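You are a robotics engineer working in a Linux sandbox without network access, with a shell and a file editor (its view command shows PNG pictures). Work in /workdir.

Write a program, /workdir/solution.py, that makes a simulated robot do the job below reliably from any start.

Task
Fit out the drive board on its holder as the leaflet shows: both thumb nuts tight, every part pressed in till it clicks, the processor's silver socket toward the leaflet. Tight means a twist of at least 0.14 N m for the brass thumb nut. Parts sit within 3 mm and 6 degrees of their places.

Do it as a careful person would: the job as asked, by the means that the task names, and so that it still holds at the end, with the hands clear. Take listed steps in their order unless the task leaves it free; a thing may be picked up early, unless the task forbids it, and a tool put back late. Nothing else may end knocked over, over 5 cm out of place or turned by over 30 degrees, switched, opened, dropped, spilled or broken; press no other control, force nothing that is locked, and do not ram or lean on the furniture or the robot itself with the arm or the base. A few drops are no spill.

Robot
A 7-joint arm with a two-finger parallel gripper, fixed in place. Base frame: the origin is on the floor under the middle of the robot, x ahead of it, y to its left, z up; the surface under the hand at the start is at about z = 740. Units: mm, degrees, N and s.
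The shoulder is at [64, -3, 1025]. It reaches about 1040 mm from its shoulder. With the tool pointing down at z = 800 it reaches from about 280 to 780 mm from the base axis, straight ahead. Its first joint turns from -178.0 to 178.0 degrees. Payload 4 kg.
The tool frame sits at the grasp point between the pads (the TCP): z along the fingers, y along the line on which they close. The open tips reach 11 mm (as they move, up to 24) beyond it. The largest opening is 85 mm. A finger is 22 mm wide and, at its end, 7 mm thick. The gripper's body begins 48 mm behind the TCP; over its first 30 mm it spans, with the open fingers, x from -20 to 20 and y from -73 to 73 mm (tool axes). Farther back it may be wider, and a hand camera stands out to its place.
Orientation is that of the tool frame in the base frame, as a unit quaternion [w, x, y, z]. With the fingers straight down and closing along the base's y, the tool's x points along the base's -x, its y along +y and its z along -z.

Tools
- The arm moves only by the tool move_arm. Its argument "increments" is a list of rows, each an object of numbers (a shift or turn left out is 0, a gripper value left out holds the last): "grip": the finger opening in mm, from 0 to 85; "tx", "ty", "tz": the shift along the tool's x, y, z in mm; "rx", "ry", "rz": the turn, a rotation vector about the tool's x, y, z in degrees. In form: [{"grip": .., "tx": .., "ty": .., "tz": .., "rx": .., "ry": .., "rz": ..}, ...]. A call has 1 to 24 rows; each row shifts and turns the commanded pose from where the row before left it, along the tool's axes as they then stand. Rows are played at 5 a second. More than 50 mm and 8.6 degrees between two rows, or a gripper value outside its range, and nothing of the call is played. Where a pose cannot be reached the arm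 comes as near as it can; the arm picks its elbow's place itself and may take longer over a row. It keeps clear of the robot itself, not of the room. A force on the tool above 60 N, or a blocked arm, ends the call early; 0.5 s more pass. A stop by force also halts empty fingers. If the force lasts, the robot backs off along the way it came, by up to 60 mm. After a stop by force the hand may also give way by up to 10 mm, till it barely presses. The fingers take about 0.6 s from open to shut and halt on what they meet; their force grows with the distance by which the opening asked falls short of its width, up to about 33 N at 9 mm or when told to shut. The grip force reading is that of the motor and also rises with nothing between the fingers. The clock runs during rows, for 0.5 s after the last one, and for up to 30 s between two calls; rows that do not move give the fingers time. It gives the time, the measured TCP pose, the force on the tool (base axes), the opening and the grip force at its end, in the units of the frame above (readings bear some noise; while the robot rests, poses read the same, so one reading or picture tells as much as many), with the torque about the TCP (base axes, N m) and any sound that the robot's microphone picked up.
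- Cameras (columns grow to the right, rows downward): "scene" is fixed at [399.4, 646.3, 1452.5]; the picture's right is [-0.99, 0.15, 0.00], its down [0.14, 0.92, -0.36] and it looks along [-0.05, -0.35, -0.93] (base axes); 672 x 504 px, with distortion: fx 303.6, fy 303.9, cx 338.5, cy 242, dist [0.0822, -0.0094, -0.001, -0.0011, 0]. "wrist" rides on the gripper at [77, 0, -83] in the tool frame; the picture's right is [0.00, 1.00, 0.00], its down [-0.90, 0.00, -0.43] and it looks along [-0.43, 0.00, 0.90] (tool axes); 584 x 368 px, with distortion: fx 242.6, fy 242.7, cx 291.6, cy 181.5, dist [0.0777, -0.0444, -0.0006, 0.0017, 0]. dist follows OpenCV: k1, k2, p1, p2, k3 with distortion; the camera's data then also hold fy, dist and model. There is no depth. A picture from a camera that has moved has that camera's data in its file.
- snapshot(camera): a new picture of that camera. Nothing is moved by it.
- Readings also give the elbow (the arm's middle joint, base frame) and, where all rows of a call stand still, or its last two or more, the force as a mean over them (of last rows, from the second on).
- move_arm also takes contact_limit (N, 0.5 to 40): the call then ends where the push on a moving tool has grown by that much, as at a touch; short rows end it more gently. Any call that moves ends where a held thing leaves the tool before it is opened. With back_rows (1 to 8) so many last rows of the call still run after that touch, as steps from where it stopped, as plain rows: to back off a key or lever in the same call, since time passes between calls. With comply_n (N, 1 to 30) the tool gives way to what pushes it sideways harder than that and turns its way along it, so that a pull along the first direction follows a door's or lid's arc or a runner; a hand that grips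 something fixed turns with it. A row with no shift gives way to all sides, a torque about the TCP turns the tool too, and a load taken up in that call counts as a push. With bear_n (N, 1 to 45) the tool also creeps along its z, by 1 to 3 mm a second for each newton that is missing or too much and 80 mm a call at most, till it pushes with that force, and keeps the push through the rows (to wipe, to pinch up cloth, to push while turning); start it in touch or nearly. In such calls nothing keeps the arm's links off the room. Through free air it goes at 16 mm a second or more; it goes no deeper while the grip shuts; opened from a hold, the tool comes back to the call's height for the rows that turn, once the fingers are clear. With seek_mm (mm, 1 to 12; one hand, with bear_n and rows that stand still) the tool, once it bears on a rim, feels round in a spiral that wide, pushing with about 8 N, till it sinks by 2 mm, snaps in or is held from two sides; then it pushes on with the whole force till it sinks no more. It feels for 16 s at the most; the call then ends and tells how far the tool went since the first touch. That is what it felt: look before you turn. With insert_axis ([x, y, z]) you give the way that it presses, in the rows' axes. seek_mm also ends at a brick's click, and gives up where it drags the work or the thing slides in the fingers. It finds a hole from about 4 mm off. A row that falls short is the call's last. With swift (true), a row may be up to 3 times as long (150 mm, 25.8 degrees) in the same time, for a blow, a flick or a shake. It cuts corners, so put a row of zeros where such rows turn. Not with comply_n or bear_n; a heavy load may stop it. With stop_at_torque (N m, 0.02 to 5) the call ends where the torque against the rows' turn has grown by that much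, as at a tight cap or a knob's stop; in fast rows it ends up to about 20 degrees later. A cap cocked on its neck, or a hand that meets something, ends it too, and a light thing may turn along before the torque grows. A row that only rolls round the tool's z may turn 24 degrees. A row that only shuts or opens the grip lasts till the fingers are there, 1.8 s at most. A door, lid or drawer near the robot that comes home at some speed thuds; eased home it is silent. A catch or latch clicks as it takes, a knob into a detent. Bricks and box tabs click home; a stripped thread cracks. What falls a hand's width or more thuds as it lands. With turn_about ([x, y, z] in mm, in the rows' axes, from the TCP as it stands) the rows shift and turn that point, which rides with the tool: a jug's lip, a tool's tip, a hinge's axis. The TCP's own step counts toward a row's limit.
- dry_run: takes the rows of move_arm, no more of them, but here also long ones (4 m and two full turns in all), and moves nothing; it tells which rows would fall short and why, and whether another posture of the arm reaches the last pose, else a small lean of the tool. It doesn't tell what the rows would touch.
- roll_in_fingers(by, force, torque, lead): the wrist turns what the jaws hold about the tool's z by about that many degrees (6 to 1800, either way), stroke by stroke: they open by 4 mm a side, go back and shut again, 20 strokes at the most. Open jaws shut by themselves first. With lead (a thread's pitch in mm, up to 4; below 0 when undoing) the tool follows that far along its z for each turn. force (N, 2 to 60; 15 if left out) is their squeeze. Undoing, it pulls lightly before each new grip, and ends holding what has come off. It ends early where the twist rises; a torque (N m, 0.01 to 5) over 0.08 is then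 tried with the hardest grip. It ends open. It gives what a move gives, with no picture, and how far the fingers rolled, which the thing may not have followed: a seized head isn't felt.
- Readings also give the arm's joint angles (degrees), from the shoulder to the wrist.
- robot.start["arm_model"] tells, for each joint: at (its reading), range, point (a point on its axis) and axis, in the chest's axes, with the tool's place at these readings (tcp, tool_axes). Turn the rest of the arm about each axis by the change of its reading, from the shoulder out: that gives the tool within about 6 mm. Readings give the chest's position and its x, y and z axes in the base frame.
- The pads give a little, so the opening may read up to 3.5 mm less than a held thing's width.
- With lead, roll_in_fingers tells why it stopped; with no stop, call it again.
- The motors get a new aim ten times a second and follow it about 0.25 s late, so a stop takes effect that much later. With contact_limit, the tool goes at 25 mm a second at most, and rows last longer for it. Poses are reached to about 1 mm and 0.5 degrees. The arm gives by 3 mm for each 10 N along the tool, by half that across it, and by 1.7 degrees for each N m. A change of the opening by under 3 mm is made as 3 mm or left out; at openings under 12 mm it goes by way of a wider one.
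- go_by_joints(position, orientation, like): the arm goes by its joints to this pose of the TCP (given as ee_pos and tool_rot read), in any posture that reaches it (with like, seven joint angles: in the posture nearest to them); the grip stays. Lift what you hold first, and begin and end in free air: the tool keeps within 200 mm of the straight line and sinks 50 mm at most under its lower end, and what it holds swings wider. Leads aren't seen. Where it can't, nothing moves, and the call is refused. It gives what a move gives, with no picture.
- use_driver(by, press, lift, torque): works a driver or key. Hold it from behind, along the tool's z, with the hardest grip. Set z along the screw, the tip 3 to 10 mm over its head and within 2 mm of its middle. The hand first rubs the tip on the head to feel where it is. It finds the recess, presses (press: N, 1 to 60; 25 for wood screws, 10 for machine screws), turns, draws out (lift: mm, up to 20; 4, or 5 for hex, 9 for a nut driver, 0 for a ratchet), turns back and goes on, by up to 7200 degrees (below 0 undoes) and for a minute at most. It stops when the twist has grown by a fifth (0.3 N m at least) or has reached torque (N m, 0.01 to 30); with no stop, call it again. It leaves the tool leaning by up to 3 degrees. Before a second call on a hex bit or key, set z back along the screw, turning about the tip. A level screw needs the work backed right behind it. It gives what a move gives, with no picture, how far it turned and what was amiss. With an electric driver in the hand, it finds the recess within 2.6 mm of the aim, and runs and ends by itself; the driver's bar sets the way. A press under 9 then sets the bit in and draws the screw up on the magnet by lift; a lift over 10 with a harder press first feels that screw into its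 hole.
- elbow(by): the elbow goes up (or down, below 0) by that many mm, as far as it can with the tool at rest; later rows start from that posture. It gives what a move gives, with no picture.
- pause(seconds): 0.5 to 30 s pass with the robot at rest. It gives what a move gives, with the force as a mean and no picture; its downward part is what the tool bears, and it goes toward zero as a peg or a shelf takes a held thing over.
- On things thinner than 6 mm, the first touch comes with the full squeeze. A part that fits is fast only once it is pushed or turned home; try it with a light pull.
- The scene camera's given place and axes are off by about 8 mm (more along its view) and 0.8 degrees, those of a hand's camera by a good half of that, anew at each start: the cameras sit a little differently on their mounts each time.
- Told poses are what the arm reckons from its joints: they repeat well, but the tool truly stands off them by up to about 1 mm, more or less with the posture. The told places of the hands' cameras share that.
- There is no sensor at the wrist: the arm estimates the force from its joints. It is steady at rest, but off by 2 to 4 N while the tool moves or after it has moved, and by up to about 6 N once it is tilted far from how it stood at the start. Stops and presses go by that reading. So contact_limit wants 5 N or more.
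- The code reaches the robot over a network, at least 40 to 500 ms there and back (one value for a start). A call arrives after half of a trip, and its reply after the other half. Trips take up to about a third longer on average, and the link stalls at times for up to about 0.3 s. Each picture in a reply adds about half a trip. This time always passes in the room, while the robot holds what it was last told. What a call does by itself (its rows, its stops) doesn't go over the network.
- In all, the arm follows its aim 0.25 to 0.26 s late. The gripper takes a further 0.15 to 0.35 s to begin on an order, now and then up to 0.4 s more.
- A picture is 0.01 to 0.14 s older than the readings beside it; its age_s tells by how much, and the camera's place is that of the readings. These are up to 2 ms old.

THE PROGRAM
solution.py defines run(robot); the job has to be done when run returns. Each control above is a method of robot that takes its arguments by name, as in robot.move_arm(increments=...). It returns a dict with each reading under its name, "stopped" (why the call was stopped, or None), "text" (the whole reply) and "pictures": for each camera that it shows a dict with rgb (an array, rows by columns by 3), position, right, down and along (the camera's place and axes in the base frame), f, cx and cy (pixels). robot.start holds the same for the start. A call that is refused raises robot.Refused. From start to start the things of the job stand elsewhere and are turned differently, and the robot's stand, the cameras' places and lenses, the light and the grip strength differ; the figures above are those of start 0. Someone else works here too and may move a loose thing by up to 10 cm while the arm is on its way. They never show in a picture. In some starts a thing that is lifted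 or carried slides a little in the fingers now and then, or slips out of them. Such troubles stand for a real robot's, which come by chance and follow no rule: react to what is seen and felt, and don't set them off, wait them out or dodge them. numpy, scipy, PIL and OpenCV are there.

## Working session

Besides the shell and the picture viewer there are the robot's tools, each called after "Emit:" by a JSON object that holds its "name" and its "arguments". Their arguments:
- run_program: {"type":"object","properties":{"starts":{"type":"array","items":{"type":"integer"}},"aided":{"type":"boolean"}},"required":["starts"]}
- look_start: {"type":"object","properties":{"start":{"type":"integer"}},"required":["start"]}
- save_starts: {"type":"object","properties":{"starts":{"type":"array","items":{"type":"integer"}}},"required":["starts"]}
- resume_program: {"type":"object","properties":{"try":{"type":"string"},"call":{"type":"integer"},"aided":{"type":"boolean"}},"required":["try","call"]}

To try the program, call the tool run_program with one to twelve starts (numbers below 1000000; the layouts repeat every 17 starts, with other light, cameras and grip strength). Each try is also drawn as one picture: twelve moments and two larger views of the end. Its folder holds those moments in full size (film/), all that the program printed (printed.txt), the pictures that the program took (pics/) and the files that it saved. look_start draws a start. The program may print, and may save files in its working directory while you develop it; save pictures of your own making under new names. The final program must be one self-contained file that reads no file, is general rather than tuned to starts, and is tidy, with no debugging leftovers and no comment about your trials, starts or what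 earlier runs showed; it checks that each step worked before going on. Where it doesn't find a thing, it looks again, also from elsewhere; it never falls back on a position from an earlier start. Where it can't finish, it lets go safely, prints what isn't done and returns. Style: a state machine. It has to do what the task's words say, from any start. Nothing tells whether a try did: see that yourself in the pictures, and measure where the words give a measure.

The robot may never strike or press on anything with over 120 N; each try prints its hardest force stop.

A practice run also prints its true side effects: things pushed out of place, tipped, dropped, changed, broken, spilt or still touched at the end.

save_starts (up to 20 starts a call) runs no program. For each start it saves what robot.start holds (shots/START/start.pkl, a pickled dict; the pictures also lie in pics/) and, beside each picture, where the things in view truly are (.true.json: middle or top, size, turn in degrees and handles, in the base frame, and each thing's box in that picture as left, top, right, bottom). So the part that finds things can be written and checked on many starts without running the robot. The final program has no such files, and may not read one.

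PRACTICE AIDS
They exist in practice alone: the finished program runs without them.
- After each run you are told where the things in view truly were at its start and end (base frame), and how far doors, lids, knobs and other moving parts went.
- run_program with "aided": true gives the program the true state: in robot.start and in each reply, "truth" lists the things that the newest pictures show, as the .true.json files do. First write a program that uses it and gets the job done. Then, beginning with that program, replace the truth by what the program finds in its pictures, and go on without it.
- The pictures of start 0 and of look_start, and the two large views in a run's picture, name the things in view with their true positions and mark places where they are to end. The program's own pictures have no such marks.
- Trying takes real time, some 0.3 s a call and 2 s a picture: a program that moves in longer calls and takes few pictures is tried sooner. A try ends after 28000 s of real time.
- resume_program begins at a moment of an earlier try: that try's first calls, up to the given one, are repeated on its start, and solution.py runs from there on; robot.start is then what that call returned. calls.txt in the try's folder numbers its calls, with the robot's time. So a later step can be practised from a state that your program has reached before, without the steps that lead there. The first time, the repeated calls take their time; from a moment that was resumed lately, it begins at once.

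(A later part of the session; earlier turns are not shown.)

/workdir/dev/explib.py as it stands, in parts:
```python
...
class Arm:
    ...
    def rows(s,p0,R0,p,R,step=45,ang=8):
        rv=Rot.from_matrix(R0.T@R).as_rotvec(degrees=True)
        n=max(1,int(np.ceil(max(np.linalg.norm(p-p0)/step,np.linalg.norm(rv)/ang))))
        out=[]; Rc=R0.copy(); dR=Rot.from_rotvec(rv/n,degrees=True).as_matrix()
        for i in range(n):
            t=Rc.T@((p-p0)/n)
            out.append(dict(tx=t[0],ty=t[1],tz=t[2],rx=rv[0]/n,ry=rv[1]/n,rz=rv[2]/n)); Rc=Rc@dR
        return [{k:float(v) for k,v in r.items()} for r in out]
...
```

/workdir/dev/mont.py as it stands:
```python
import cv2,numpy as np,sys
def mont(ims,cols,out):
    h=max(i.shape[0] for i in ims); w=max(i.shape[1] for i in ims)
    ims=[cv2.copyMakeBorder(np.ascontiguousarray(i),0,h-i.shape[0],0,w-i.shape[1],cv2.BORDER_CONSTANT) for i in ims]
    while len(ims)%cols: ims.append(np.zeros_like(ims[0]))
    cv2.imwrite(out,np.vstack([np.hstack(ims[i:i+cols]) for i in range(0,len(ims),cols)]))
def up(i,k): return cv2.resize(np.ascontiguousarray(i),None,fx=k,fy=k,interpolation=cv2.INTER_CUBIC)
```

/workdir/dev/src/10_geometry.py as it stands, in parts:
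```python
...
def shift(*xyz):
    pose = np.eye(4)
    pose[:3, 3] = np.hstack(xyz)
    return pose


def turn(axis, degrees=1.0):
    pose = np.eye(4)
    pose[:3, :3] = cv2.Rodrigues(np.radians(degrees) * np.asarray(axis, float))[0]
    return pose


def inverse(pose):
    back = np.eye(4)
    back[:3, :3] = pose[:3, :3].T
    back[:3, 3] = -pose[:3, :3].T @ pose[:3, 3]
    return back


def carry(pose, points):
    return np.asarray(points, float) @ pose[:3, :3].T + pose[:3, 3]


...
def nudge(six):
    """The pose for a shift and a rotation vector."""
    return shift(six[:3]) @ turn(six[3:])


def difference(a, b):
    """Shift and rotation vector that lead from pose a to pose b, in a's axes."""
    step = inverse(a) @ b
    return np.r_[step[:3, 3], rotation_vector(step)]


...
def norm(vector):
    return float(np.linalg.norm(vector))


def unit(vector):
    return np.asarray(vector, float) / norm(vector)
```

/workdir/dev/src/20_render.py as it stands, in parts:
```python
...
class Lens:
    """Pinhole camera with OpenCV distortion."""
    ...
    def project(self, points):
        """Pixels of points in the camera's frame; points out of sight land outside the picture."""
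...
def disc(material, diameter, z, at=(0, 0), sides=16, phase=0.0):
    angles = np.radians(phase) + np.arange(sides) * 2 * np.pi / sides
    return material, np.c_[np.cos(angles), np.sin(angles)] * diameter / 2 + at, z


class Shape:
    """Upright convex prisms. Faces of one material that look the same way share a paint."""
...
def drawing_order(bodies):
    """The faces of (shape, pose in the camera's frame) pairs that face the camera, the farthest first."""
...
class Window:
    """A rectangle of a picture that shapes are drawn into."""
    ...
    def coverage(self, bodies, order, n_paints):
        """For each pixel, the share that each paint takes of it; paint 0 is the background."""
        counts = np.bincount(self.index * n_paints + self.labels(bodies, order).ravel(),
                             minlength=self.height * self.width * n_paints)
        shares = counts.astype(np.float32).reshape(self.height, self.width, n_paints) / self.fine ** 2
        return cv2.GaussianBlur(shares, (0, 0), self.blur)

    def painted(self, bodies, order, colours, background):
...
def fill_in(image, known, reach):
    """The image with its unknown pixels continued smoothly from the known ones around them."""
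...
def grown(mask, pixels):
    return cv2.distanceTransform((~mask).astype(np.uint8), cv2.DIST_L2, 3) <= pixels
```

```bash
cd /workdir/dev; cat > src/30_fit.py <<'EOF'
# ---------------------------------------------------------------------------
# Fitting a shape's pose to pictures
# ---------------------------------------------------------------------------

# Colour against the table's, the range of its shading, and how far its hue may stray.
MATERIALS = {
    "brass": ((0.80, 0.56, 0.14), 0.1, 2.2, 0.15),
    "pin": ((0.75, 0.62, 0.35), 0.2, 2.0, 0.25),
    "steel": ((1.0, 1.0, 1.0), 0.15, 1.9, 0.08),
    "black": ((0.25, 0.25, 0.25), 0.1, 1.9, 0.04),
    "grey": ((0.65, 0.66, 0.68), 0.35, 1.6, 0.05),
    "white": ((1.0, 1.0, 0.98), 0.25, 1.7, 0.06),
    "red": ((0.85, 0.14, 0.12), 0.25, 1.5, 0.13),
    "purple": ((0.42, 0.17, 0.62), 0.25, 1.7, 0.13),
    "blue": ((0.20, 0.33, 0.75), 0.3, 1.6, 0.2),
    "orange": ((1.15, 0.55, 0.25), 0.35, 1.4, 0.13),
    "yellow": ((1.15, 0.92, 0.2), 0.35, 1.4, 0.16),
    "green": ((0.3, 0.85, 0.42), 0.3, 1.4, 0.13),
    "board": ((0.12, 0.42, 0.2), 0.3, 2.0, 0.2),
    "gold": ((0.95, 0.85, 0.55), 0.4, 1.7, 0.2),
    "rubber": ((0.25, 0.25, 0.25), 0.1, 3.5, 0.05),
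}
MISFIT = 0.2

# A picture with the pose of some frame in the camera's frame, and the known bodies (in that frame) that it shows.
Sight = namedtuple("Sight", "image lens eye blur bodies")


class Patch:
    """The part of a sight round a shape, to be compared with drawings of that shape."""

    def __init__(self, sight, shape, pose, margin, fine=4, focus=None):
        self.sight, self.shape = sight, shape
        points = shape.corners if focus is None else focus
        self.window = Window(sight.lens, sight.lens.project(carry(sight.eye @ pose, points)), margin, sight.blur, fine)
        self.usable = min(self.window.width, self.window.height) > margin + 3
        self.image = self.window.cut(sight.image)
        self.others = [(other, sight.eye @ where) for other, where in sight.bodies]
        names = shape.materials + [name for other, _ in sight.bodies for name in other.materials]
        self.hue = np.array([MATERIALS[name][0] for name in names])
        self.limits = np.array([MATERIALS[name][1:] for name in names]).T
        self.background = None

    def bodies(self, pose):
        return [(self.shape, self.sight.eye @ pose)] + self.others

    def compare(self, pose, gap=None):
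        """Draws the shape in the colours that suit the picture best and returns the misfit.

        With gap, the background is taken anew from the pixels that far from the shape."""
        self.order, n_paints = drawing_order(self.bodies(pose))
        shares = self.window.coverage(self.bodies(pose), self.order, n_paints)
        self.cover = shares[..., 1:1 + len(self.shape.materials)].sum(2)
        if gap is not None:
            clear = ~grown(self.cover > 0.5, gap + self.sight.blur) & (shares[..., 0] > 0.97)
            self.background = fill_in(self.image, clear, 1.0 + 0.4 * gap)
        wanted = (self.image - shares[..., :1] * self.background).reshape(-1, 3)
        mix = shares[..., 1:].reshape(len(wanted), -1)
        colours = np.linalg.solve(mix.T @ mix + 0.5 * np.eye(n_paints - 1), mix.T @ wanted + 0.4 * self.hue)
        shade = np.clip((colours * self.hue).sum(1) / (self.hue ** 2).sum(1), *self.limits[:2])
        stray = colours - shade[:, None] * self.hue
        allowed = np.minimum(1, self.limits[2] / (np.linalg.norm(stray, axis=1) + 1e-6))
        self.colours = shade[:, None] * self.hue + allowed[:, None] * stray
        self.residual = wanted - mix @ self.colours
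        self.errors = (self.residual ** 2).sum(1) / MISFIT ** 2
        return float(np.log1p(self.errors).sum())

    def equations(self, pose, neighbours):
        """Normal equations for a step from the last compared pose toward pairs of neighbouring poses."""
        def drawn(where):
            return self.window.painted(self.bodies(where), self.order, self.colours, self.background)
        slopes = np.stack([(drawn(ahead) - drawn(behind)).reshape(-1, 3) / 2 for ahead, behind in neighbours], -1)
        weighted = (slopes / (1 + self.errors[:, None, None])).reshape(-1, len(neighbours)) / MISFIT ** 2
        return weighted.T @ slopes.reshape(-1, len(neighbours)), weighted.T @ self.residual.ravel()


def moved_about(pose, centre, six):
    return shift(centre) @ nudge(six) @ shift(-centre) @ pose


def refine(patches, pose, freedom, gaps, stiffness=0.0):
    """Gauss-Newton steps along the rows of freedom (shift and turn), one for each background gap.

    Returns the pose and how firmly the pictures hold it along those rows."""
    shape = patches[0].shape
    distance = np.mean([norm(carry(patch.sight.eye @ pose, shape.middle)) for patch in patches])
    pixel = distance / patches[0].sight.lens.focal[0]
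    arm = np.radians(norm(shape.high - shape.low) / 3)
    freedom = np.asarray(freedom, float)
    probes = 0.4 * pixel / np.hypot(np.linalg.norm(freedom[:, :3], axis=1), arm * np.linalg.norm(freedom[:, 3:], axis=1))
    springs = np.broadcast_to(stiffness, len(freedom)) * probes ** 2
    gone = np.zeros(len(freedom))
    for index, gap in enumerate(gaps):
        centre = carry(pose, shape.middle)
        neighbours = [(moved_about(pose, centre, row), moved_about(pose, centre, -row))
                      for row in freedom * probes[:, None]]
        firmness, pull = np.diag(springs + 0.05), -springs * gone
        for patch in patches:
            patch.compare(pose, gap)
            matrix, vector = patch.equations(pose, neighbours)
            firmness, pull = firmness + matrix, pull + vector
        step = np.linalg.solve(firmness, pull) * (1.5 if index < len(gaps) - 2 else 1.0)
        step *= min(1, 5 / (np.abs(step).max() + 1e-9))
        gone += step
        pose = moved_about(pose, centre, (step * probes) @ freedom)
    return pose, firmness / np.outer(probes, probes)


def locate(sight, shape, pose, anchor, focus=None, gaps=(5, 4, 3, 2, 1.5, 1.5, 1.5), margin=11):
    """The pixel at which a landmark's anchor shows, and a matrix that weighs an error in it; None if unseen."""
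    patch = Patch(sight, shape, pose, margin, focus=focus)
    if not patch.usable:
        return None
    axes = sight.eye[:2, :3]
    found, firmness = refine([patch], pose, np.c_[axes, np.zeros((2, 3))], gaps)
    point = carry(sight.eye @ found, anchor)
    values, vectors = np.linalg.eigh(firmness * (point[2] / sight.lens.focal[0]) ** 2)
    return sight.lens.project(point), (vectors / np.sqrt(0.01 + 1 / values)).T


EOF
cat > lib.py <<'EOF'
import glob,pickle,os,sys,time,json
for _f in sorted(glob.glob('/workdir/dev/src/*.py')): exec(compile(open(_f).read(),_f,'exec'))
from mont import mont,up
np.set_printoptions(suppress=True,precision=2,linewidth=170)
def told_cam(p):
    R=np.array([p['right'],p['down'],p['along']],float).T; u,_,vt=np.linalg.svd(R)
    T=np.eye(4); T[:3,:3]=u@vt; T[:3,3]=p['position']; return T
def told_tool(p):
    q=p['tool_rot']; T=np.eye(4); T[:3,:3]=Rotation.from_quat([*q[1:],q[0]]).as_matrix(); T[:3,3]=p['ee_pos']; return T
NOM=shift(76.8,0,-83.3)@turn(Y,-25.5)@turn(Z,90)
def norm_img(rgb):
    im=rgb.astype(np.float32); s=im[:200:3,::3].reshape(-1,3)
    l=s.mean(1); sat=(s.max(1)-s.min(1))/(l+1)
    ok=(l>0.6*np.percentile(l,95))&(sat<0.3)
    return im/np.median(s[ok],0)
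def show(patch,k=5):
    h,w=patch.image.shape[:2]
    model=patch.image-patch.residual.reshape(h,w,3)
    im=np.hstack([patch.image,model,0.7+patch.residual.reshape(h,w,3)*1.5])
    return up(np.clip(im*170,0,255).astype(np.uint8)[:,:,::-1],k)
EOF
cat > q2.py <<'EOF'
from lib import *
print(NOM)
files=sorted(glob.glob('../runs/004_start0/holder_*.pkl'))+['../runs/003_start0/top0.pkl']+glob.glob('../runs/005_start0/buzz*.pkl')+glob.glob('../runs/005_start0/fuse*.pkl')
P=[pickle.load(open(f,'rb')) for f in files]
H=shift(570,194,740)@turn(Z,-90)
def marks(g):
    L=[]
    for x,y in ((-76,51),(0,22),(0,-22)):
        L.append((Shape([disc('brass',9.2,(4,16),(x,y),6,30)]),np.array([x,y,16.]),None))
    for x,y,h,d in ((76,51,29,4.8),(-76,-51,29,4.8),(76,-51,22,4)):
        L.append((Shape([disc('brass',9.2,(4,16),(x,y),6,30),disc('steel',d,(16,h),(x,y),8)]),np.array([x,y,16.]),None))
    for x in (-90,90):
        for y in (-25,25):
            L.append((Shape([disc('steel',6.5,(4,5),(x,y),12)]),np.array([x,y,5.]),None))
    for sx in (-1,1):
        for sy in (-1,1):
            c=np.array([sx*95,sy*69,4.])
            L.append((Shape([box('black',(c[0],c[0]-sx*40),(c[1],c[1]-sy*40),(0,4))]),c,c[None]))
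    return L
L=marks(None)
# rough start from the fingers of earlier estimate
corr=nudge([0,0,-5,0,0,0])
ims=[]
for p in P[:6]:
    eye=inverse(told_cam(p)@corr); lens=Lens(p); im=up(p['rgb'][:,:,::-1],1.1).copy()
    for s,a,f in L:
        u=lens.project(carry(eye@H,a))*1.1; cv2.circle(im,tuple(int(v) for v in u),2,(0,0,255),-1)
    ims.append(im)
mont(ims,3,'a.png')
EOF
python3 q2.py
```

```text
[[  0.    -0.9   -0.43  76.8 ]
 [  1.     0.     0.     0.  ]
 [  0.    -0.43   0.9  -83.3 ]
 [  0.     0.     0.     1.  ]]
```

View /workdir/dev/a.png

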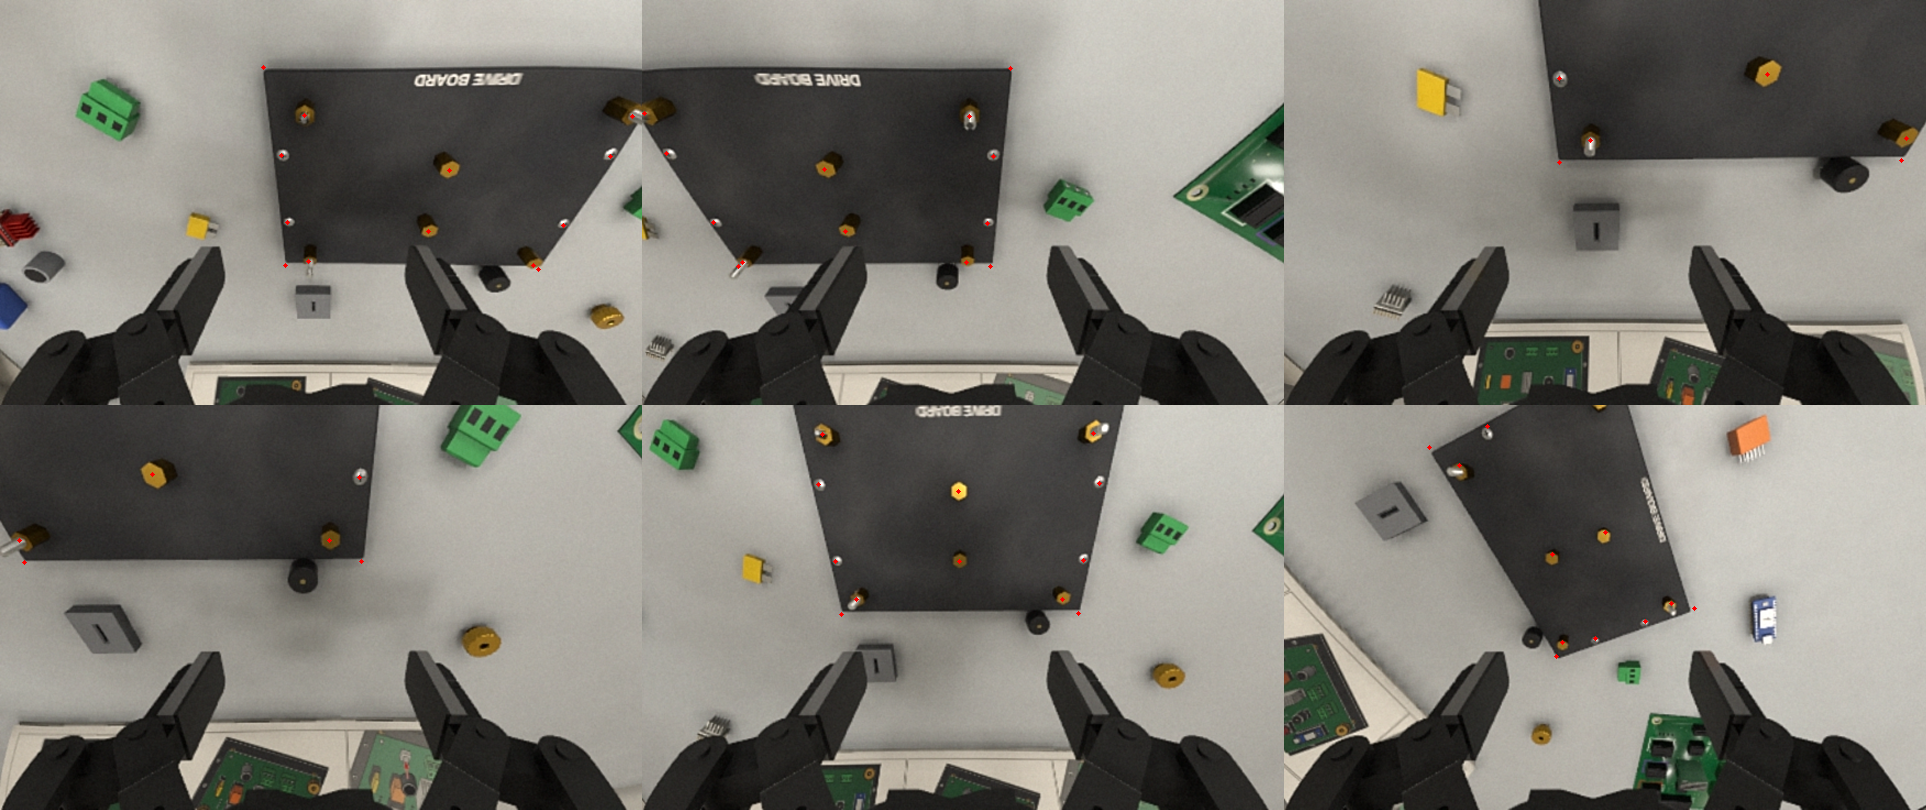

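```bash
cd /workdir/dev; cat > q3.py <<'EOF'
from lib import *
files=sorted(glob.glob('../runs/004_start0/holder_*.pkl'))+['../runs/003_start0/top0.pkl']+sorted(glob.glob('../runs/005_start0/*.pkl'))
P=[pickle.load(open(f,'rb')) for f in files]
I=[norm_img(p['rgb']) for p in P]
names=['sx','sy','cy','hz','wx','wy','wz','px','py','pz']
g=np.array([76,51,22,16,90,25,5,95,69,4.])
def anchors(g):
    sx,sy,cy,hz,wx,wy,wz,px,py,pz=g
    return np.array([(-sx,sy,hz),(0,cy,hz),(0,-cy,hz),(sx,sy,hz),(-sx,-sy,hz),(sx,-sy,hz)]+[(a*wx,b*wy,wz) for a in (-1,1) for b in (-1,1)]+[(a*px,b*py,pz) for a in (-1,1) for b in (-1,1)])
def marks(g):
    A=anchors(g); L=[]; pz=g[-1]
    for i,a in enumerate(A):
        xy=a[:2]
        if i<3: L.append((Shape([disc('brass',9.2,(pz,a[2]),xy,6,30)]),a,None))
        elif i<6: L.append((Shape([disc('brass',9.2,(pz,a[2]),xy,6,30),disc('steel',4.6 if i<5 else 4,(a[2],a[2]+(13 if i<5 else 6)),xy,8)]),a,None))
        elif i<10: L.append((Shape([disc('steel',6.5,(a[2]-0.5,a[2]+0.3),xy,12)]),a,None))
        else: L.append((Shape([box('black',(a[0],a[0]-np.sign(a[0])*30),(a[1],a[1]-np.sign(a[1])*30),(pz-4,pz))]),a,a[None]))
    return L
lens=Lens(P[0])
def base(p,mode): return told_cam(p)@inverse(NOM) if mode=='cam' else told_tool(p)
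x=np.r_[0,0,0,0,0,0, 570,194,740,-90, g]; x[:3]=NOM[:3,:3]@[0,0,-5]
def Hof(x): return shift(x[6:9])@turn(Z,x[9])
def cam(p,x,mode,d=np.zeros(6)): return base(p,mode)@nudge(d)@shift(x[:3])@NOM@turn(x[3:6])
D=np.zeros((len(P),6))
for it in range(4):
    L=marks(x[10:]); obs=[]; t=time.time()
    for k,p in enumerate(P):
        eye=inverse(cam(p,x,'cam',D[k])); s=Sight(I[k],lens,eye,0.7,())
        for j,(sh,a,f) in enumerate(L):
            c=carry(eye@Hof(x),a); u=lens.project(c)
            if c[2]<50 or not(20<u[0]<564 and 15<u[1]<212 or 225<u[0]<350 and 15<u[1]<290): continue
            r=locate(s,sh,Hof(x),a,f)
            if r: obs.append((k,j,*r))
    print(len(obs),time.time()-t)
    K=np.array([o[0] for o in obs]); J=np.array([o[1] for o in obs]); U=np.array([o[2] for o in obs])
    def reproj(x,mode,D):
        A=carry(Hof(x),anchors(x[10:])); E=np.array([inverse(cam(p,x,mode,D[k])) for k,p in enumerate(P)])
        return lens.project(np.einsum('nij,nj->ni',E[K,:3,:3],A[J])+E[K,:3,3])-U
    for mode in ('tool','cam'):
        r=least_squares(lambda x:np.r_[reproj(x,mode,D*0).ravel(),(x[-1]-4)*10],x,loss='soft_l1',f_scale=0.3)
        e=np.linalg.norm(reproj(r.x,mode,D*0),axis=1); print(mode,np.median(e),r.x)
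    x=r.x
    n=len(x)
    r=least_squares(lambda z:np.r_[reproj(z[:n],'cam',z[n:].reshape(-1,6)).ravel()/0.15,(z[n-1]-4)*10,(z[n:].reshape(-1,6)/[.3,.3,.3,.07,.07,.07]).ravel()],np.r_[x,D.ravel()],loss='soft_l1',max_nfev=12)
    x=r.x[:n]; D=r.x[n:].reshape(-1,6); e=np.linalg.norm(reproj(x,'cam',D),axis=1); print('free',np.median(e),x,D.std(0))
for j in range(14): print(j,np.median(e[J==j]).round(2),(J==j).sum(),end='; ')
pickle.dump((x,dict(zip(files,D))),open('cal0.pkl','wb'))
ims=[]
for k in (0,3,11):
    eye=inverse(cam(P[k],x,'cam',D[k])); s=Sight(I[k],lens,eye,0.7,())
    for j in J[K==k][:8]:
        sh,a,f=L[j]; pt=Patch(s,sh,Hof(x),9,focus=f); pt.compare(Hof(x),1.5); ims.append(show(pt,4))
mont(ims,4,'a.png')
EOF
time python3 q3.py
```

```text
239 1.7089788913726807
tool 1.8644260679985682 [  2.66   0.37  -5.13  -0.11   0.25   0.2  570.07 194.08 739.22 -89.99  76.21  51.03  22.2   17.01  90.34  25.1    5.88  95.18  67.83   4.  ]
cam 1.7388347649076068 [  2.39   0.4   -5.03  -0.01   0.23   0.25 569.89 195.16 738.92 -89.99  76.24  50.95  22.26  17.19  90.33  25.15   6.06  95.29  67.83   4.  ]
free 0.713584988284214 [  2.87  -0.13  -4.58  -0.16   0.29   0.24 570.02 194.59 738.79 -89.99  76.16  50.79  21.9   17.09  90.22  25.03   6.11  95.23  67.7    3.98] [0.56 0.48 0.35 0.2  0.16 0.19]
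241 1.7286293506622314
tool 1.38886500172592 [  3.11   1.47  -5.9   -0.22   0.2    0.15 569.79 194.97 739.7  -89.94  76.11  51.01  22.11  16.95  90.34  24.97   5.65  95.56  67.57   4.  ]
cam 1.161340401825189 [  2.86   1.3   -6.02  -0.15   0.25   0.2  569.54 196.07 739.64 -89.94  76.07  50.9   22.02  17.13  90.31  24.96   5.79  95.63  67.65   4.  ]
free 0.44116045875709237 [  2.83   0.93  -5.54  -0.14   0.21   0.23 569.83 195.4  739.47 -89.92  75.92  50.86  21.92  17.1   90.09  24.93   5.83  95.53  67.66   3.92] [0.51 0.52 0.32 0.24 0.16 0.27]
241 1.7345690727233887
tool 1.0689369411919356 [  3.09   2.36  -6.28  -0.25   0.09   0.11 569.53 195.41 740.27 -89.91  75.87  50.99  21.95  16.8   90.29  24.96   5.65  95.55  67.66   4.  ]
cam 0.8850442438938597 [  2.9    2.24  -6.33  -0.18   0.11   0.18 569.34 196.52 740.09 -89.9   75.91  50.85  21.92  17.    90.22  25.03   5.82  95.67  67.66   4.  ]
free 0.3355018809548309 [  2.9    2.28  -6.17  -0.19   0.04   0.15 569.48 196.15 740.07 -89.9   75.79  50.88  21.93  17.    90.02  24.94   5.81  95.62  67.74   4.01] [0.46 0.53 0.31 0.21 0.09 0.26]
244 1.7661654949188232
tool 1.0113635753055137 [  3.18   2.72  -6.3   -0.28   0.03   0.1  569.47 195.55 740.4  -89.91  75.86  51.02  21.89  16.69  90.11  24.98   5.57  95.57  67.71   4.  ]
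cam 0.8132879759342824 [  3.08   2.6   -6.31  -0.25   0.05   0.16 569.28 196.66 740.35 -89.92  75.93  50.88  21.89  16.81  90.11  25.03   5.61  95.65  67.69   4.  ]
free 0.25368974332964783 [  3.12   2.82  -6.22  -0.26  -0.05   0.17 569.32 196.39 740.28 -89.94  75.82  50.97  21.95  16.75  89.97  24.97   5.62  95.59  67.75   4.  ] [0.45 0.51 0.34 0.2  0.1  0.26]
0 0.17 16; 1 0.2 19; 2 0.24 16; 3 0.22 19; 4 0.23 15; 5 0.36 16; 6 0.42 16; 7 0.33 18; 8 0.43 16; 9 0.31 22; 10 0.2 16; 11 0.12 17; 12 0.2 17; 13 0.16 21; 
real	0m34.423s
user	0m40.887s
sys	0m0.252s
```

View /workdir/dev/a.png

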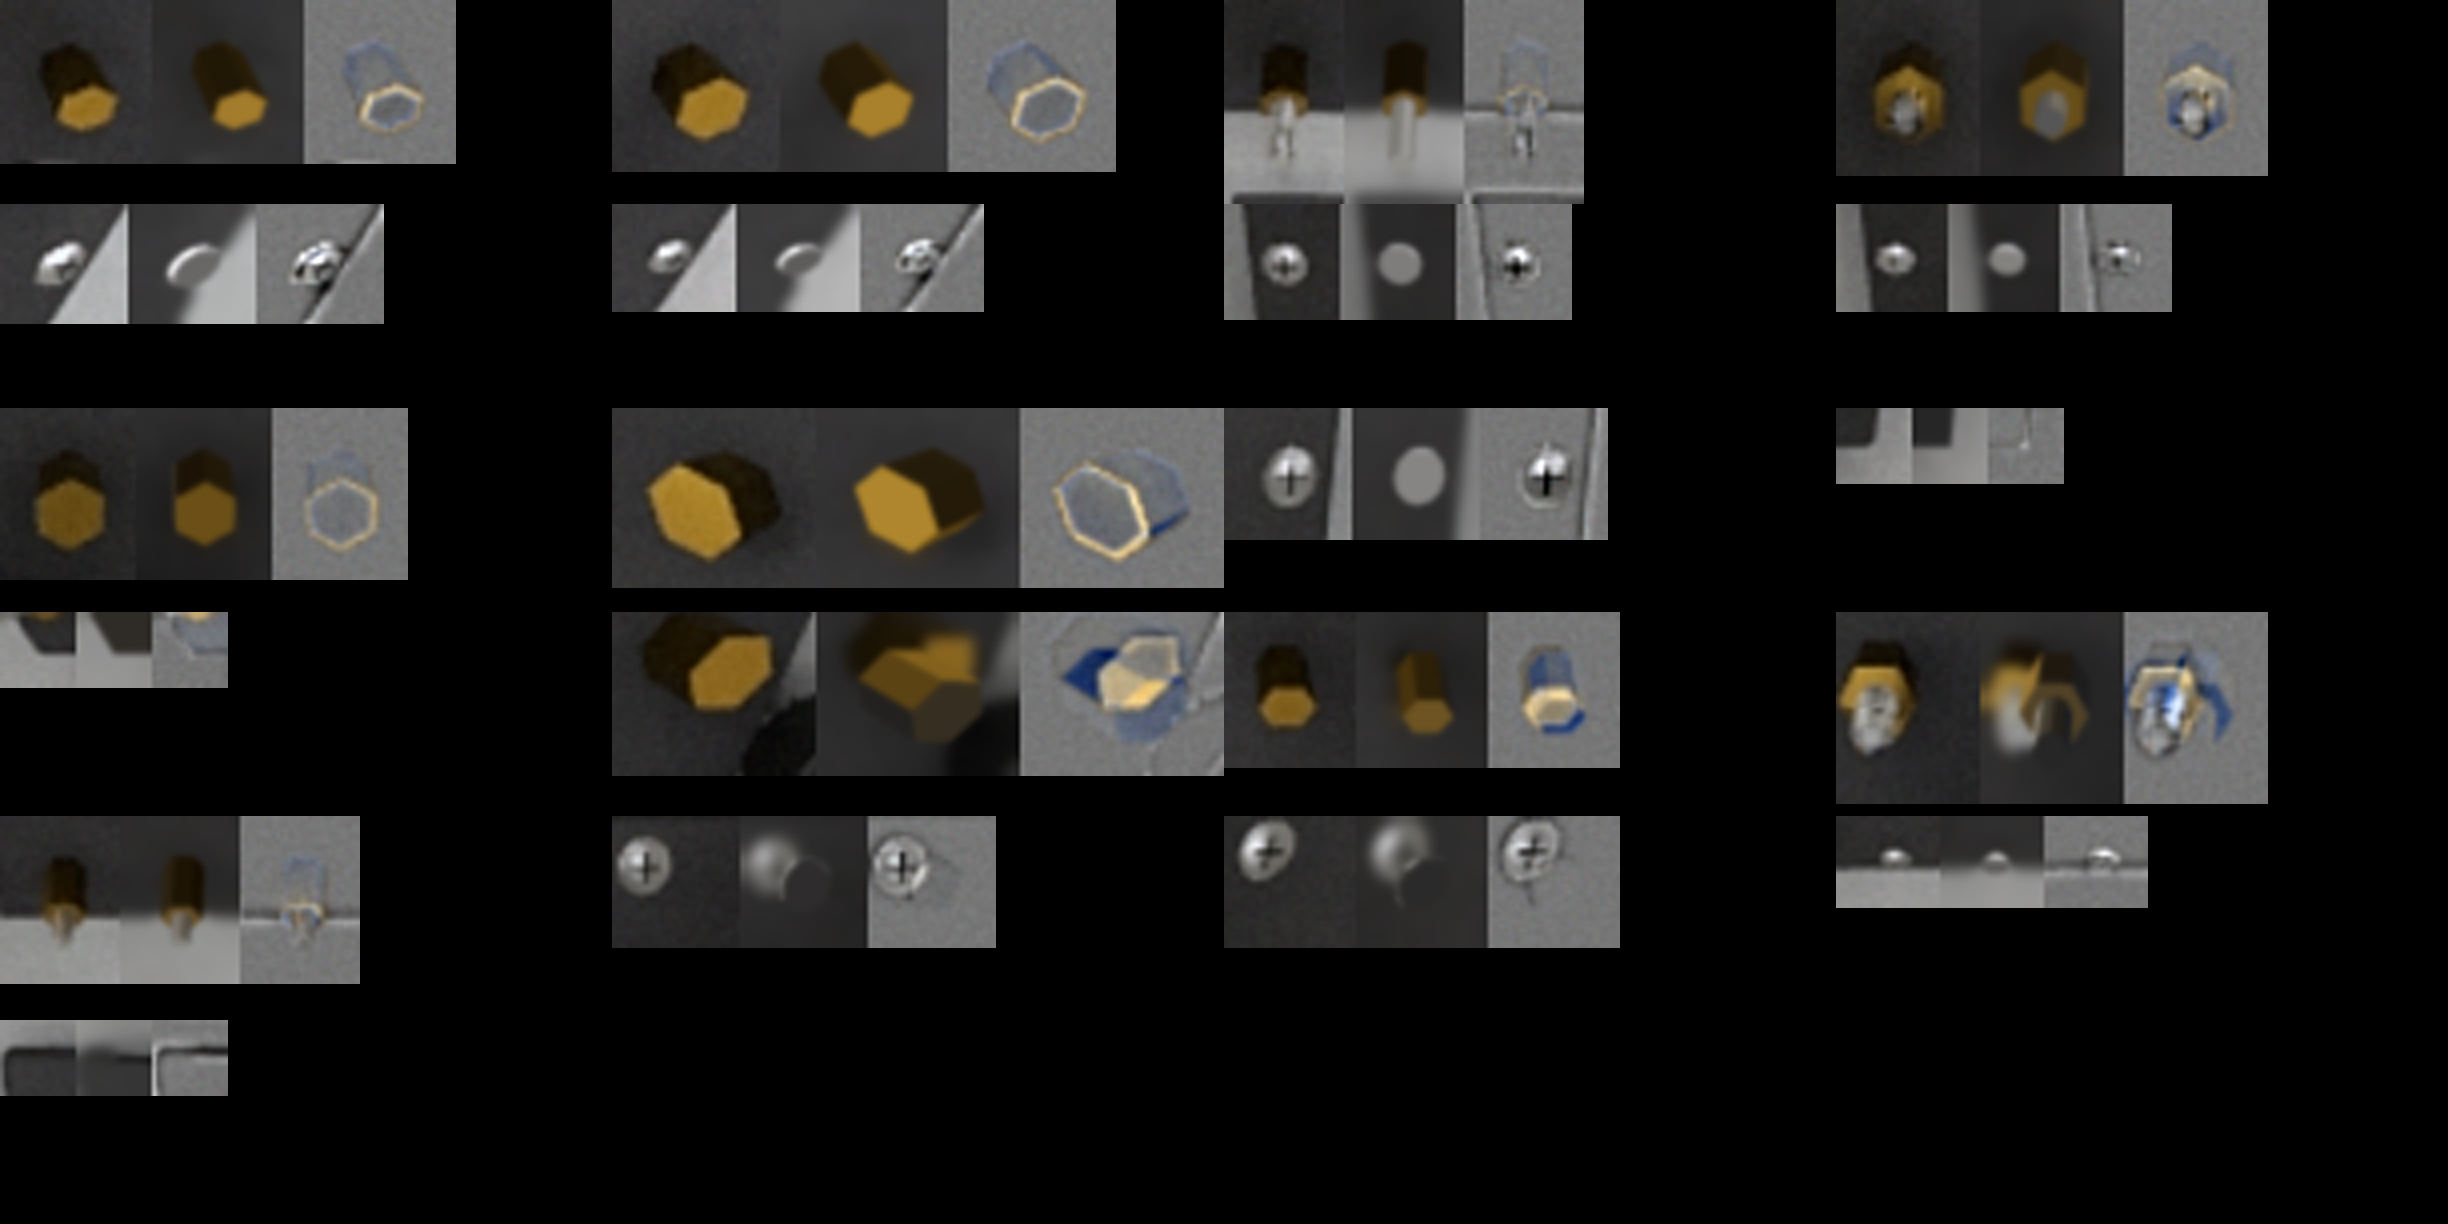

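```bash
cd /workdir/dev; cat > q4.py <<'EOF'
from lib import *
from scipy.special import erf
def prof(rgb):
    g=rgb.astype(float).mean(2)
    pts=[]
    rows=range(232,262); xs=[]
    # outer edge of the right finger pad region, slanted
    for r in rows:
        seg=g[r,375:440]; d=np.diff(seg); k=np.argmax(d); xs.append(375+k+0.5)
    a=np.polyfit(list(rows),xs,1)
    return g,a
p=pickle.load(open('../runs/004_start0/holder_0_-45_-70.pkl','rb'))
def edge(g,rows,x0,x1):
    xs=[]
    for r in rows:
        d=np.abs(np.diff(g[r,x0:x1])); k=np.argmax(d); k=min(max(k,2),len(d)-3); w=d[k-2:k+3]; xs.append(x0+0.5+(w*np.arange(k-2,k+3)).sum()/w.sum())
    a=np.polyfit(list(rows),xs,2); D=[];V=[]
    for r in rows:
        c=np.polyval(a,r)
        for x in range(int(c)-6,int(c)+8): D.append(x-c); V.append(g[r,x])
    D=np.array(D);V=np.array(V)
    print(' prof',np.array([V[abs(D-b)<0.25].mean() for b in np.arange(-4,4.1,0.5)]).round(0))
    for gam in (1,1.5,2.2):
        f=lambda q:(q[0]**gam+(q[1]**gam-q[0]**gam)*0.5*(1+erf((D-q[2])/q[3]/2**.5)))**(1/gam)-V
        r=least_squares(f,[V[D<-4].mean(),V[D>4].mean(),0,0.8]); print(' ',gam,r.x,np.std(r.fun).round(2))
edge(p['rgb'].astype(float).mean(2),range(70,135),232,253)
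for s,rows,x0,x1 in ((3,range(268,298),190,215),(7,range(150,210),20,45),(5,range(255,285),200,225),(8,range(255,285),195,215)):
    d=pickle.load(open(f'../shots/{s}/start.pkl','rb')); g=d['pictures']['wrist']['rgb'].astype(float).mean(2); print(s)
    if s in(3,5,8):
        edge(g,range(262,290),180,225)
EOF
python3 q4.py
```

```text
 prof [118. 117. 116. 116. 115. 115. 109.  98.  76.  58.  44.  41.  41.  44.  45.  46.  46.]
  1 [120.85  44.47  -0.19   0.7 ] 5.75
  1.5 [120.9   44.48  -0.29   0.7 ] 5.73
  2.2 [120.97  44.5   -0.42   0.69] 5.71
3
 prof [ 51.  53.  51.  55.  56.  60.  65.  68.  75.  77.  85.  84.  92.  90.  97.  96. 101.]
  1 [ 50.36 115.2    1.36   3.09] 36.48
  1.5 [ 50.51 115.55   1.76   3.07] 36.48
  2.2 [ 50.71 116.04   2.31   3.03] 36.48
7
5
 prof [ 41.  40.  39.  38.  38.  41.  52.  69.  92. 114. 131. 141. 144. 145. 144. 144. 143.]
  1 [ 39.7  143.18  -0.     0.81] 7.45
  1.5 [ 39.75 143.21   0.14   0.8 ] 7.45
  2.2 [ 39.81 143.25   0.31   0.77] 7.44
8
 prof [ 44.  44.  43.  42.  40.  41.  49.  69. 103. 132. 152. 161. 163. 160. 160. 158. 159.]
  1 [ 43.17 159.84   0.01   0.64] 6.01
  1.5 [ 43.21 159.87   0.12   0.62] 6.01
  2.2 [ 43.25 159.9    0.26   0.6 ] 6.01
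```

```bash
cd /workdir/dev; python3 - <<'EOF'
s=open('src/30_fit.py').read()
i=s.index('def locate(')
s=s[:i]+'''# Points of a body, the pixels they show at, and for each a direction (over its scatter) in which that pixel counts.
Marks = namedtuple("Marks", "points pixels weights")


def joined(many):
    return Marks(*[np.vstack([np.empty((0, width))] + [marks[i] for marks in many]) for i, width in enumerate((3, 2, 2))])


def mark_errors(marks, lens, pose):
    return ((lens.project(carry(pose, marks.points)) - marks.pixels) * marks.weights).sum(1)


def landmark(sight, shape, pose, anchor):
    """Where a small shape shows in the picture, as marks on its anchor."""
    patch = Patch(sight, shape, pose, 9)
    if not patch.usable:
        return joined([])
    found, firmness = refine([patch], pose, np.c_[sight.eye[:2, :3], np.zeros((2, 3))], (3, 2.5, 2, 1.5, 1.5))
    point = carry(sight.eye @ found, anchor)
    values, vectors = np.linalg.eigh(firmness * (point[2] / sight.lens.focal[0]) ** 2)
    return Marks(np.array([anchor] * 2), np.array([sight.lens.project(point)] * 2), (vectors / np.sqrt(0.01 + 1 / values)).T)


def edge_marks(feature, lens, pose, start, end, outward, search, count, scatter=0.4):
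    """Marks along a straight edge, where the feature image rises most on the way outward."""
    points = np.linspace(start, end, count)
    pixels, onward, beyond = [lens.project(carry(pose, points + step)) for step in (0, unit(np.subtract(end, start)), outward)]
    along = (onward - pixels) / (np.linalg.norm(onward - pixels, axis=1, keepdims=True) + 1e-9)
    across = along[:, ::-1] * [1, -1]
    across *= np.sign(((beyond - pixels) * across).sum(1, keepdims=True))
    offsets = np.arange(-search - 2, search + 2.01, 0.5)
    grid = (pixels[:, None, None] + offsets[None, :, None, None] * across[:, None, None]
            + np.arange(-1.5, 1.6)[None, None, :, None] * along[:, None, None]).astype(np.float32)
    samples = cv2.remap(feature, grid.reshape(count, -1, 2), None, cv2.INTER_CUBIC).reshape(count, -1, 4).mean(2)
    rises = np.array([np.convolve(row, [1, 2, 2, 0, -2, -2, -1], "valid") for row in samples]) / 5
    best = rises[:, 1:-1].argmax(1) + 1
    before, peak, after = [rises[np.arange(count), best + i] for i in (-1, 0, 1)]
    found = offsets[3 + best] + 0.25 * (before - after) / np.minimum(before - 2 * peak + after, -1e-6)
    inside = ((grid > 1) & (grid < [lens.width - 2, lens.height - 2])).all((1, 2, 3))
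    good = inside & (peak > 0.08) & (peak >= np.maximum(before, after))
    return Marks(points[good], (pixels + found[:, None] * across)[good], across[good] / scatter)


def outline_marks(feature, lens, pose, size, heights, search, both_rims=True):
    """Marks along the silhouette of a flat rectangular plate."""
    eye = inverse(pose)[:3, 3]
    found = []
    for outward, along in ((X, Y), (-X, Y), (Y, X), (-Y, X)):
        reach, length = abs(outward[:2] @ size) / 2, abs(along[:2] @ size) / 2 - 4
        flank_shows = outward @ eye > reach
        middle = outward * reach + Z * heights[0 if flank_shows and both_rims else 1]
        found.append(edge_marks(feature, lens, pose, middle - along * length, middle + along * length, outward,
                                search, int(length / 3), 1.2 if flank_shows else 0.5))
    return joined(found)


def clear_of_hand(pixels):
    """Whether these pixels of the wrist camera lie beyond the fingers and the gripper's body."""
    return (pixels[..., 1] < 192) & (pixels[..., 1] > 0)


def chosen(marks, keep):
    return Marks(*[column[keep] for column in marks])


'''
open('src/30_fit.py','w').write(s)
EOF
cat > q3.py <<'EOF'
from lib import *
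files=sorted(glob.glob('../runs/004_start0/holder_*.pkl'))+['../runs/003_start0/top0.pkl']+sorted(glob.glob('../runs/005_start0/*.pkl'))
P=[pickle.load(open(f,'rb')) for f in files]
I=[norm_img(p['rgb']) for p in P]
g=np.array([76,51,22,16.5,95.5,67.7,4.])
def anchors(g):
    sx,sy,cy,hz,px,py,pz=g
    return np.array([(-sx,sy,hz),(0,cy,hz),(0,-cy,hz),(sx,sy,hz),(-sx,-sy,hz),(sx,-sy,hz)])
def marks(g):
    A=anchors(g); L=[]; pz=g[-1]
    for i,a in enumerate(A):
        xy=a[:2]
        if i<3: L.append((Shape([disc('brass',10.3,(pz,a[2]),xy,6,30)]),a))
        else: L.append((Shape([disc('brass',10.3,(pz,a[2]),xy,6,30),disc('steel',4.8 if i<5 else 4.5,(a[2],a[2]+(13 if i<5 else 6)),xy,8)]),a))
    return L
lens=Lens(P[0]); lens0=Lens(P[0])
B={m:[told_cam(p)@inverse(NOM) if m=='cam' else told_tool(p) for p in P] for m in ('cam','tool')}
x=np.r_[3.1,2.8,-6.2,-.26,0,.17, 569.4,196.4,740,-90, g,0,0,0,0]
def Hof(x): return shift(x[6:9])@turn(Z,x[9])
def cam(k,x,mode,d=np.zeros(6)): return B[mode][k]@nudge(d)@shift(x[:3])@NOM@turn(x[3:6])
D=np.zeros((len(P),6))
for it,search in enumerate((10,5,2.5,2.5)):
    g0=x[10:17].copy(); L=marks(g0); obs=[]; t=time.time()
    for k,p in enumerate(P):
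        eye=inverse(cam(k,x,'cam',D[k])); s=Sight(I[k],lens,eye,0.7,())
        M=[outline_marks(I[k].mean(2),lens,eye@Hof(x),2*g0[4:6],(g0[6]-4,g0[6]),search)]
        if it>0:
          for j,(sh,a) in enumerate(L):
            c=carry(eye@Hof(x),a); u=lens.project(c)
            if c[2]>50 and 20<u[0]<564 and 15<u[1]<200: M.append(landmark(s,sh,Hof(x),a))
        M=joined(M); M=chosen(M,(M.pixels[:,1]<212)&(carry(eye@Hof(x),M.points)[:,2]>50))
        obs.append(M)
    print(sum(len(m[0]) for m in obs),time.time()-t)
    def pts(X0,g):
        Xn=X0.copy(); hexm=X0[:,2]>10
        cen=hexm&(abs(X0[:,0])<1); cor=hexm&~cen
        Xn[hexm,2]=g[3]; Xn[cen,1]*=g[2]/g0[2]; Xn[cor,:2]*=g[:2]/g0[:2]; Xn[~hexm,:2]*=g[4:6]/g0[4:6]; Xn[~hexm,2]+=g[6]-g0[6]; return Xn
    def reproj(x,mode,D):
        lens.focal=lens0.focal+x[17]; lens.centre=lens0.centre+x[18:20]; lens.dist=lens0.dist+[x[20]/100,0,0,0,0]
        return np.hstack([mark_errors(Marks(pts(m[0],x[10:17]),m[1],m[2]),lens,inverse(cam(k,x,mode,D[k]))@Hof(x)) for k,m in enumerate(obs) if len(m[0])])
    li=1000 if it<3 else 0.3
    for mode in ('tool','cam'):
        r=least_squares(lambda x:np.r_[reproj(x,mode,D*0),(x[16]-4)*100,x[17:]*1000],x,loss='soft_l1')
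        e=abs(reproj(r.x,mode,D*0)); print(mode,np.median(e).round(2),r.x)
    n=len(x)
    from scipy.sparse import lil_matrix
    K=np.hstack([[k]*len(m[0]) for k,m in enumerate(obs)]).astype(int)
    r=least_squares(lambda z:np.r_[reproj(z[:n],'cam',z[n:].reshape(-1,6)),(z[16]-4)*100,z[17:21]*li,(z[n:].reshape(-1,6)/[.3,.3,.3,.07,.07,.07]).ravel()],np.r_[x,D.ravel()],loss='soft_l1',max_nfev=10)
    x=r.x[:n]; D=r.x[n:].reshape(-1,6); e=abs(reproj(x,'cam',D)); print('free',np.median(e).round(2),x,D.std(0))
    if it==2: pickle.dump((x,dict(zip(files,D))),open('cal0.pkl','wb'))
for k,f in enumerate(files):
    if len(obs[k][0])>60: print(f[-22:],len(obs[k][0]),D[k],difference(B['cam'][k],B['tool'][k]))
EOF
time python3 q3.py
```

```text
1580 0.23142361640930176
tool 0.73 [  3.38   2.89  -6.7   -0.32   0.05   0.18 569.56 195.86 740.57 -89.97  75.62  50.92  22.08  16.38  95.74  67.77   4.    -0.    -0.    -0.     0.  ]
cam 0.58 [  3.41   2.84  -6.68  -0.31   0.05   0.22 569.33 196.98 740.47 -89.93  75.14  51.39  21.24  16.14  95.85  67.82   4.    -0.    -0.    -0.     0.  ]
free 0.2 [  3.38   3.03  -6.22  -0.33  -0.05   0.17 569.27 196.7  740.34 -89.91  76.    51.    22.    16.5   95.8   67.84   3.86  -0.    -0.    -0.     0.  ] [0.12 0.07 0.05 0.06 0.09 0.05]
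1721 0.8210258483886719
tool 0.8 [  3.34   2.85  -6.47  -0.31   0.05   0.16 569.48 195.76 740.53 -89.92  75.82  51.02  21.99  17.06  95.7   67.78   4.    -0.    -0.    -0.     0.  ]
cam 0.63 [  3.23   2.73  -6.58  -0.26   0.06   0.22 569.24 196.91 740.49 -89.89  76.02  50.94  21.97  17.05  95.83  67.83   4.    -0.    -0.    -0.     0.  ]
free 0.18 [  3.35   3.15  -6.12  -0.36  -0.09   0.17 569.24 196.68 740.31 -89.92  75.93  51.02  22.02  16.82  95.76  67.83   4.03  -0.    -0.    -0.    -0.  ] [0.18 0.14 0.09 0.06 0.09 0.06]
1727 0.7912318706512451
tool 0.81 [  3.32   2.83  -6.42  -0.31   0.05   0.17 569.47 195.77 740.52 -89.92  75.79  51.    21.98  17.06  95.7   67.77   4.    -0.    -0.    -0.     0.  ]
cam 0.63 [  3.28   2.77  -6.53  -0.28   0.05   0.23 569.25 196.94 740.47 -89.89  76.    50.95  22.01  17.08  95.84  67.83   4.    -0.    -0.    -0.     0.  ]
free 0.17 [  3.34   3.21  -6.09  -0.35  -0.11   0.17 569.25 196.72 740.28 -89.92  75.93  51.03  22.03  16.85  95.77  67.84   4.01   0.    -0.    -0.     0.  ] [0.23 0.19 0.13 0.05 0.07 0.05]
1729 0.8171911239624023
tool 0.81 [  3.32   2.82  -6.4   -0.31   0.05   0.17 569.48 195.77 740.51 -89.92  75.78  51.02  21.97  17.06  95.7   67.77   4.    -0.    -0.    -0.     0.  ]
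cam 0.63 [  3.28   2.76  -6.52  -0.28   0.05   0.23 569.25 196.94 740.46 -89.88  76.    50.95  22.    17.1   95.84  67.83   4.    -0.    -0.    -0.     0.  ]
free 0.15 [  3.29   2.99  -5.88  -0.13  -0.18   0.17 569.24 196.71 740.33 -89.92  75.98  51.06  22.04  16.83  95.83  67.86   4.    -0.29  -0.79  -1.08   0.11] [0.3  0.21 0.18 0.02 0.02 0.03]
4_start0/holder_0a.pkl 81 [-0.   -0.58 -0.16 -0.05  0.01  0.03] [-0.3  -1.19 -0.5  -0.06  0.11 -0.02]
0/holder_1_-45_-70.pkl 78 [ 0.64  0.04 -0.05 -0.02  0.03  0.01] [ 1.22 -0.79 -0.1   0.02  0.01 -0.03]
t0/holder_1_-45_70.pkl 76 [ 0.27  0.04  0.15 -0.03  0.01  0.01] [ 0.79 -0.71  0.38  0.04  0.    0.08]
t0/holder_1_45_-70.pkl 79 [ 0.69  0.06  0.   -0.03  0.03  0.02] [ 1.13 -0.78  0.1   0.03  0.01 -0.03]
rt0/holder_1_45_70.pkl 78 [ 0.67  0.05 -0.03 -0.03  0.03  0.02] [ 1.13 -0.78 -0.    0.03  0.01 -0.03]
4_start0/holder_1a.pkl 80 [ 0.65  0.01  0.06 -0.03  0.03  0.  ] [ 1.   -0.71  0.23 -0.03  0.06  0.01]
4_start0/holder_2a.pkl 78 [-0.4   0.14 -0.39 -0.01 -0.03  0.04] [-1.21 -0.11 -0.1   0.03 -0.08  0.26]
ns/003_start0/top0.pkl 109 [ 0.02  0.43 -0.15 -0.06 -0.03 -0.03] [-0.2  -0.6  -0.1  -0.1   0.23 -0.05]
real	0m50.347s
user	1m2.700s
sys	0m0.272s
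```

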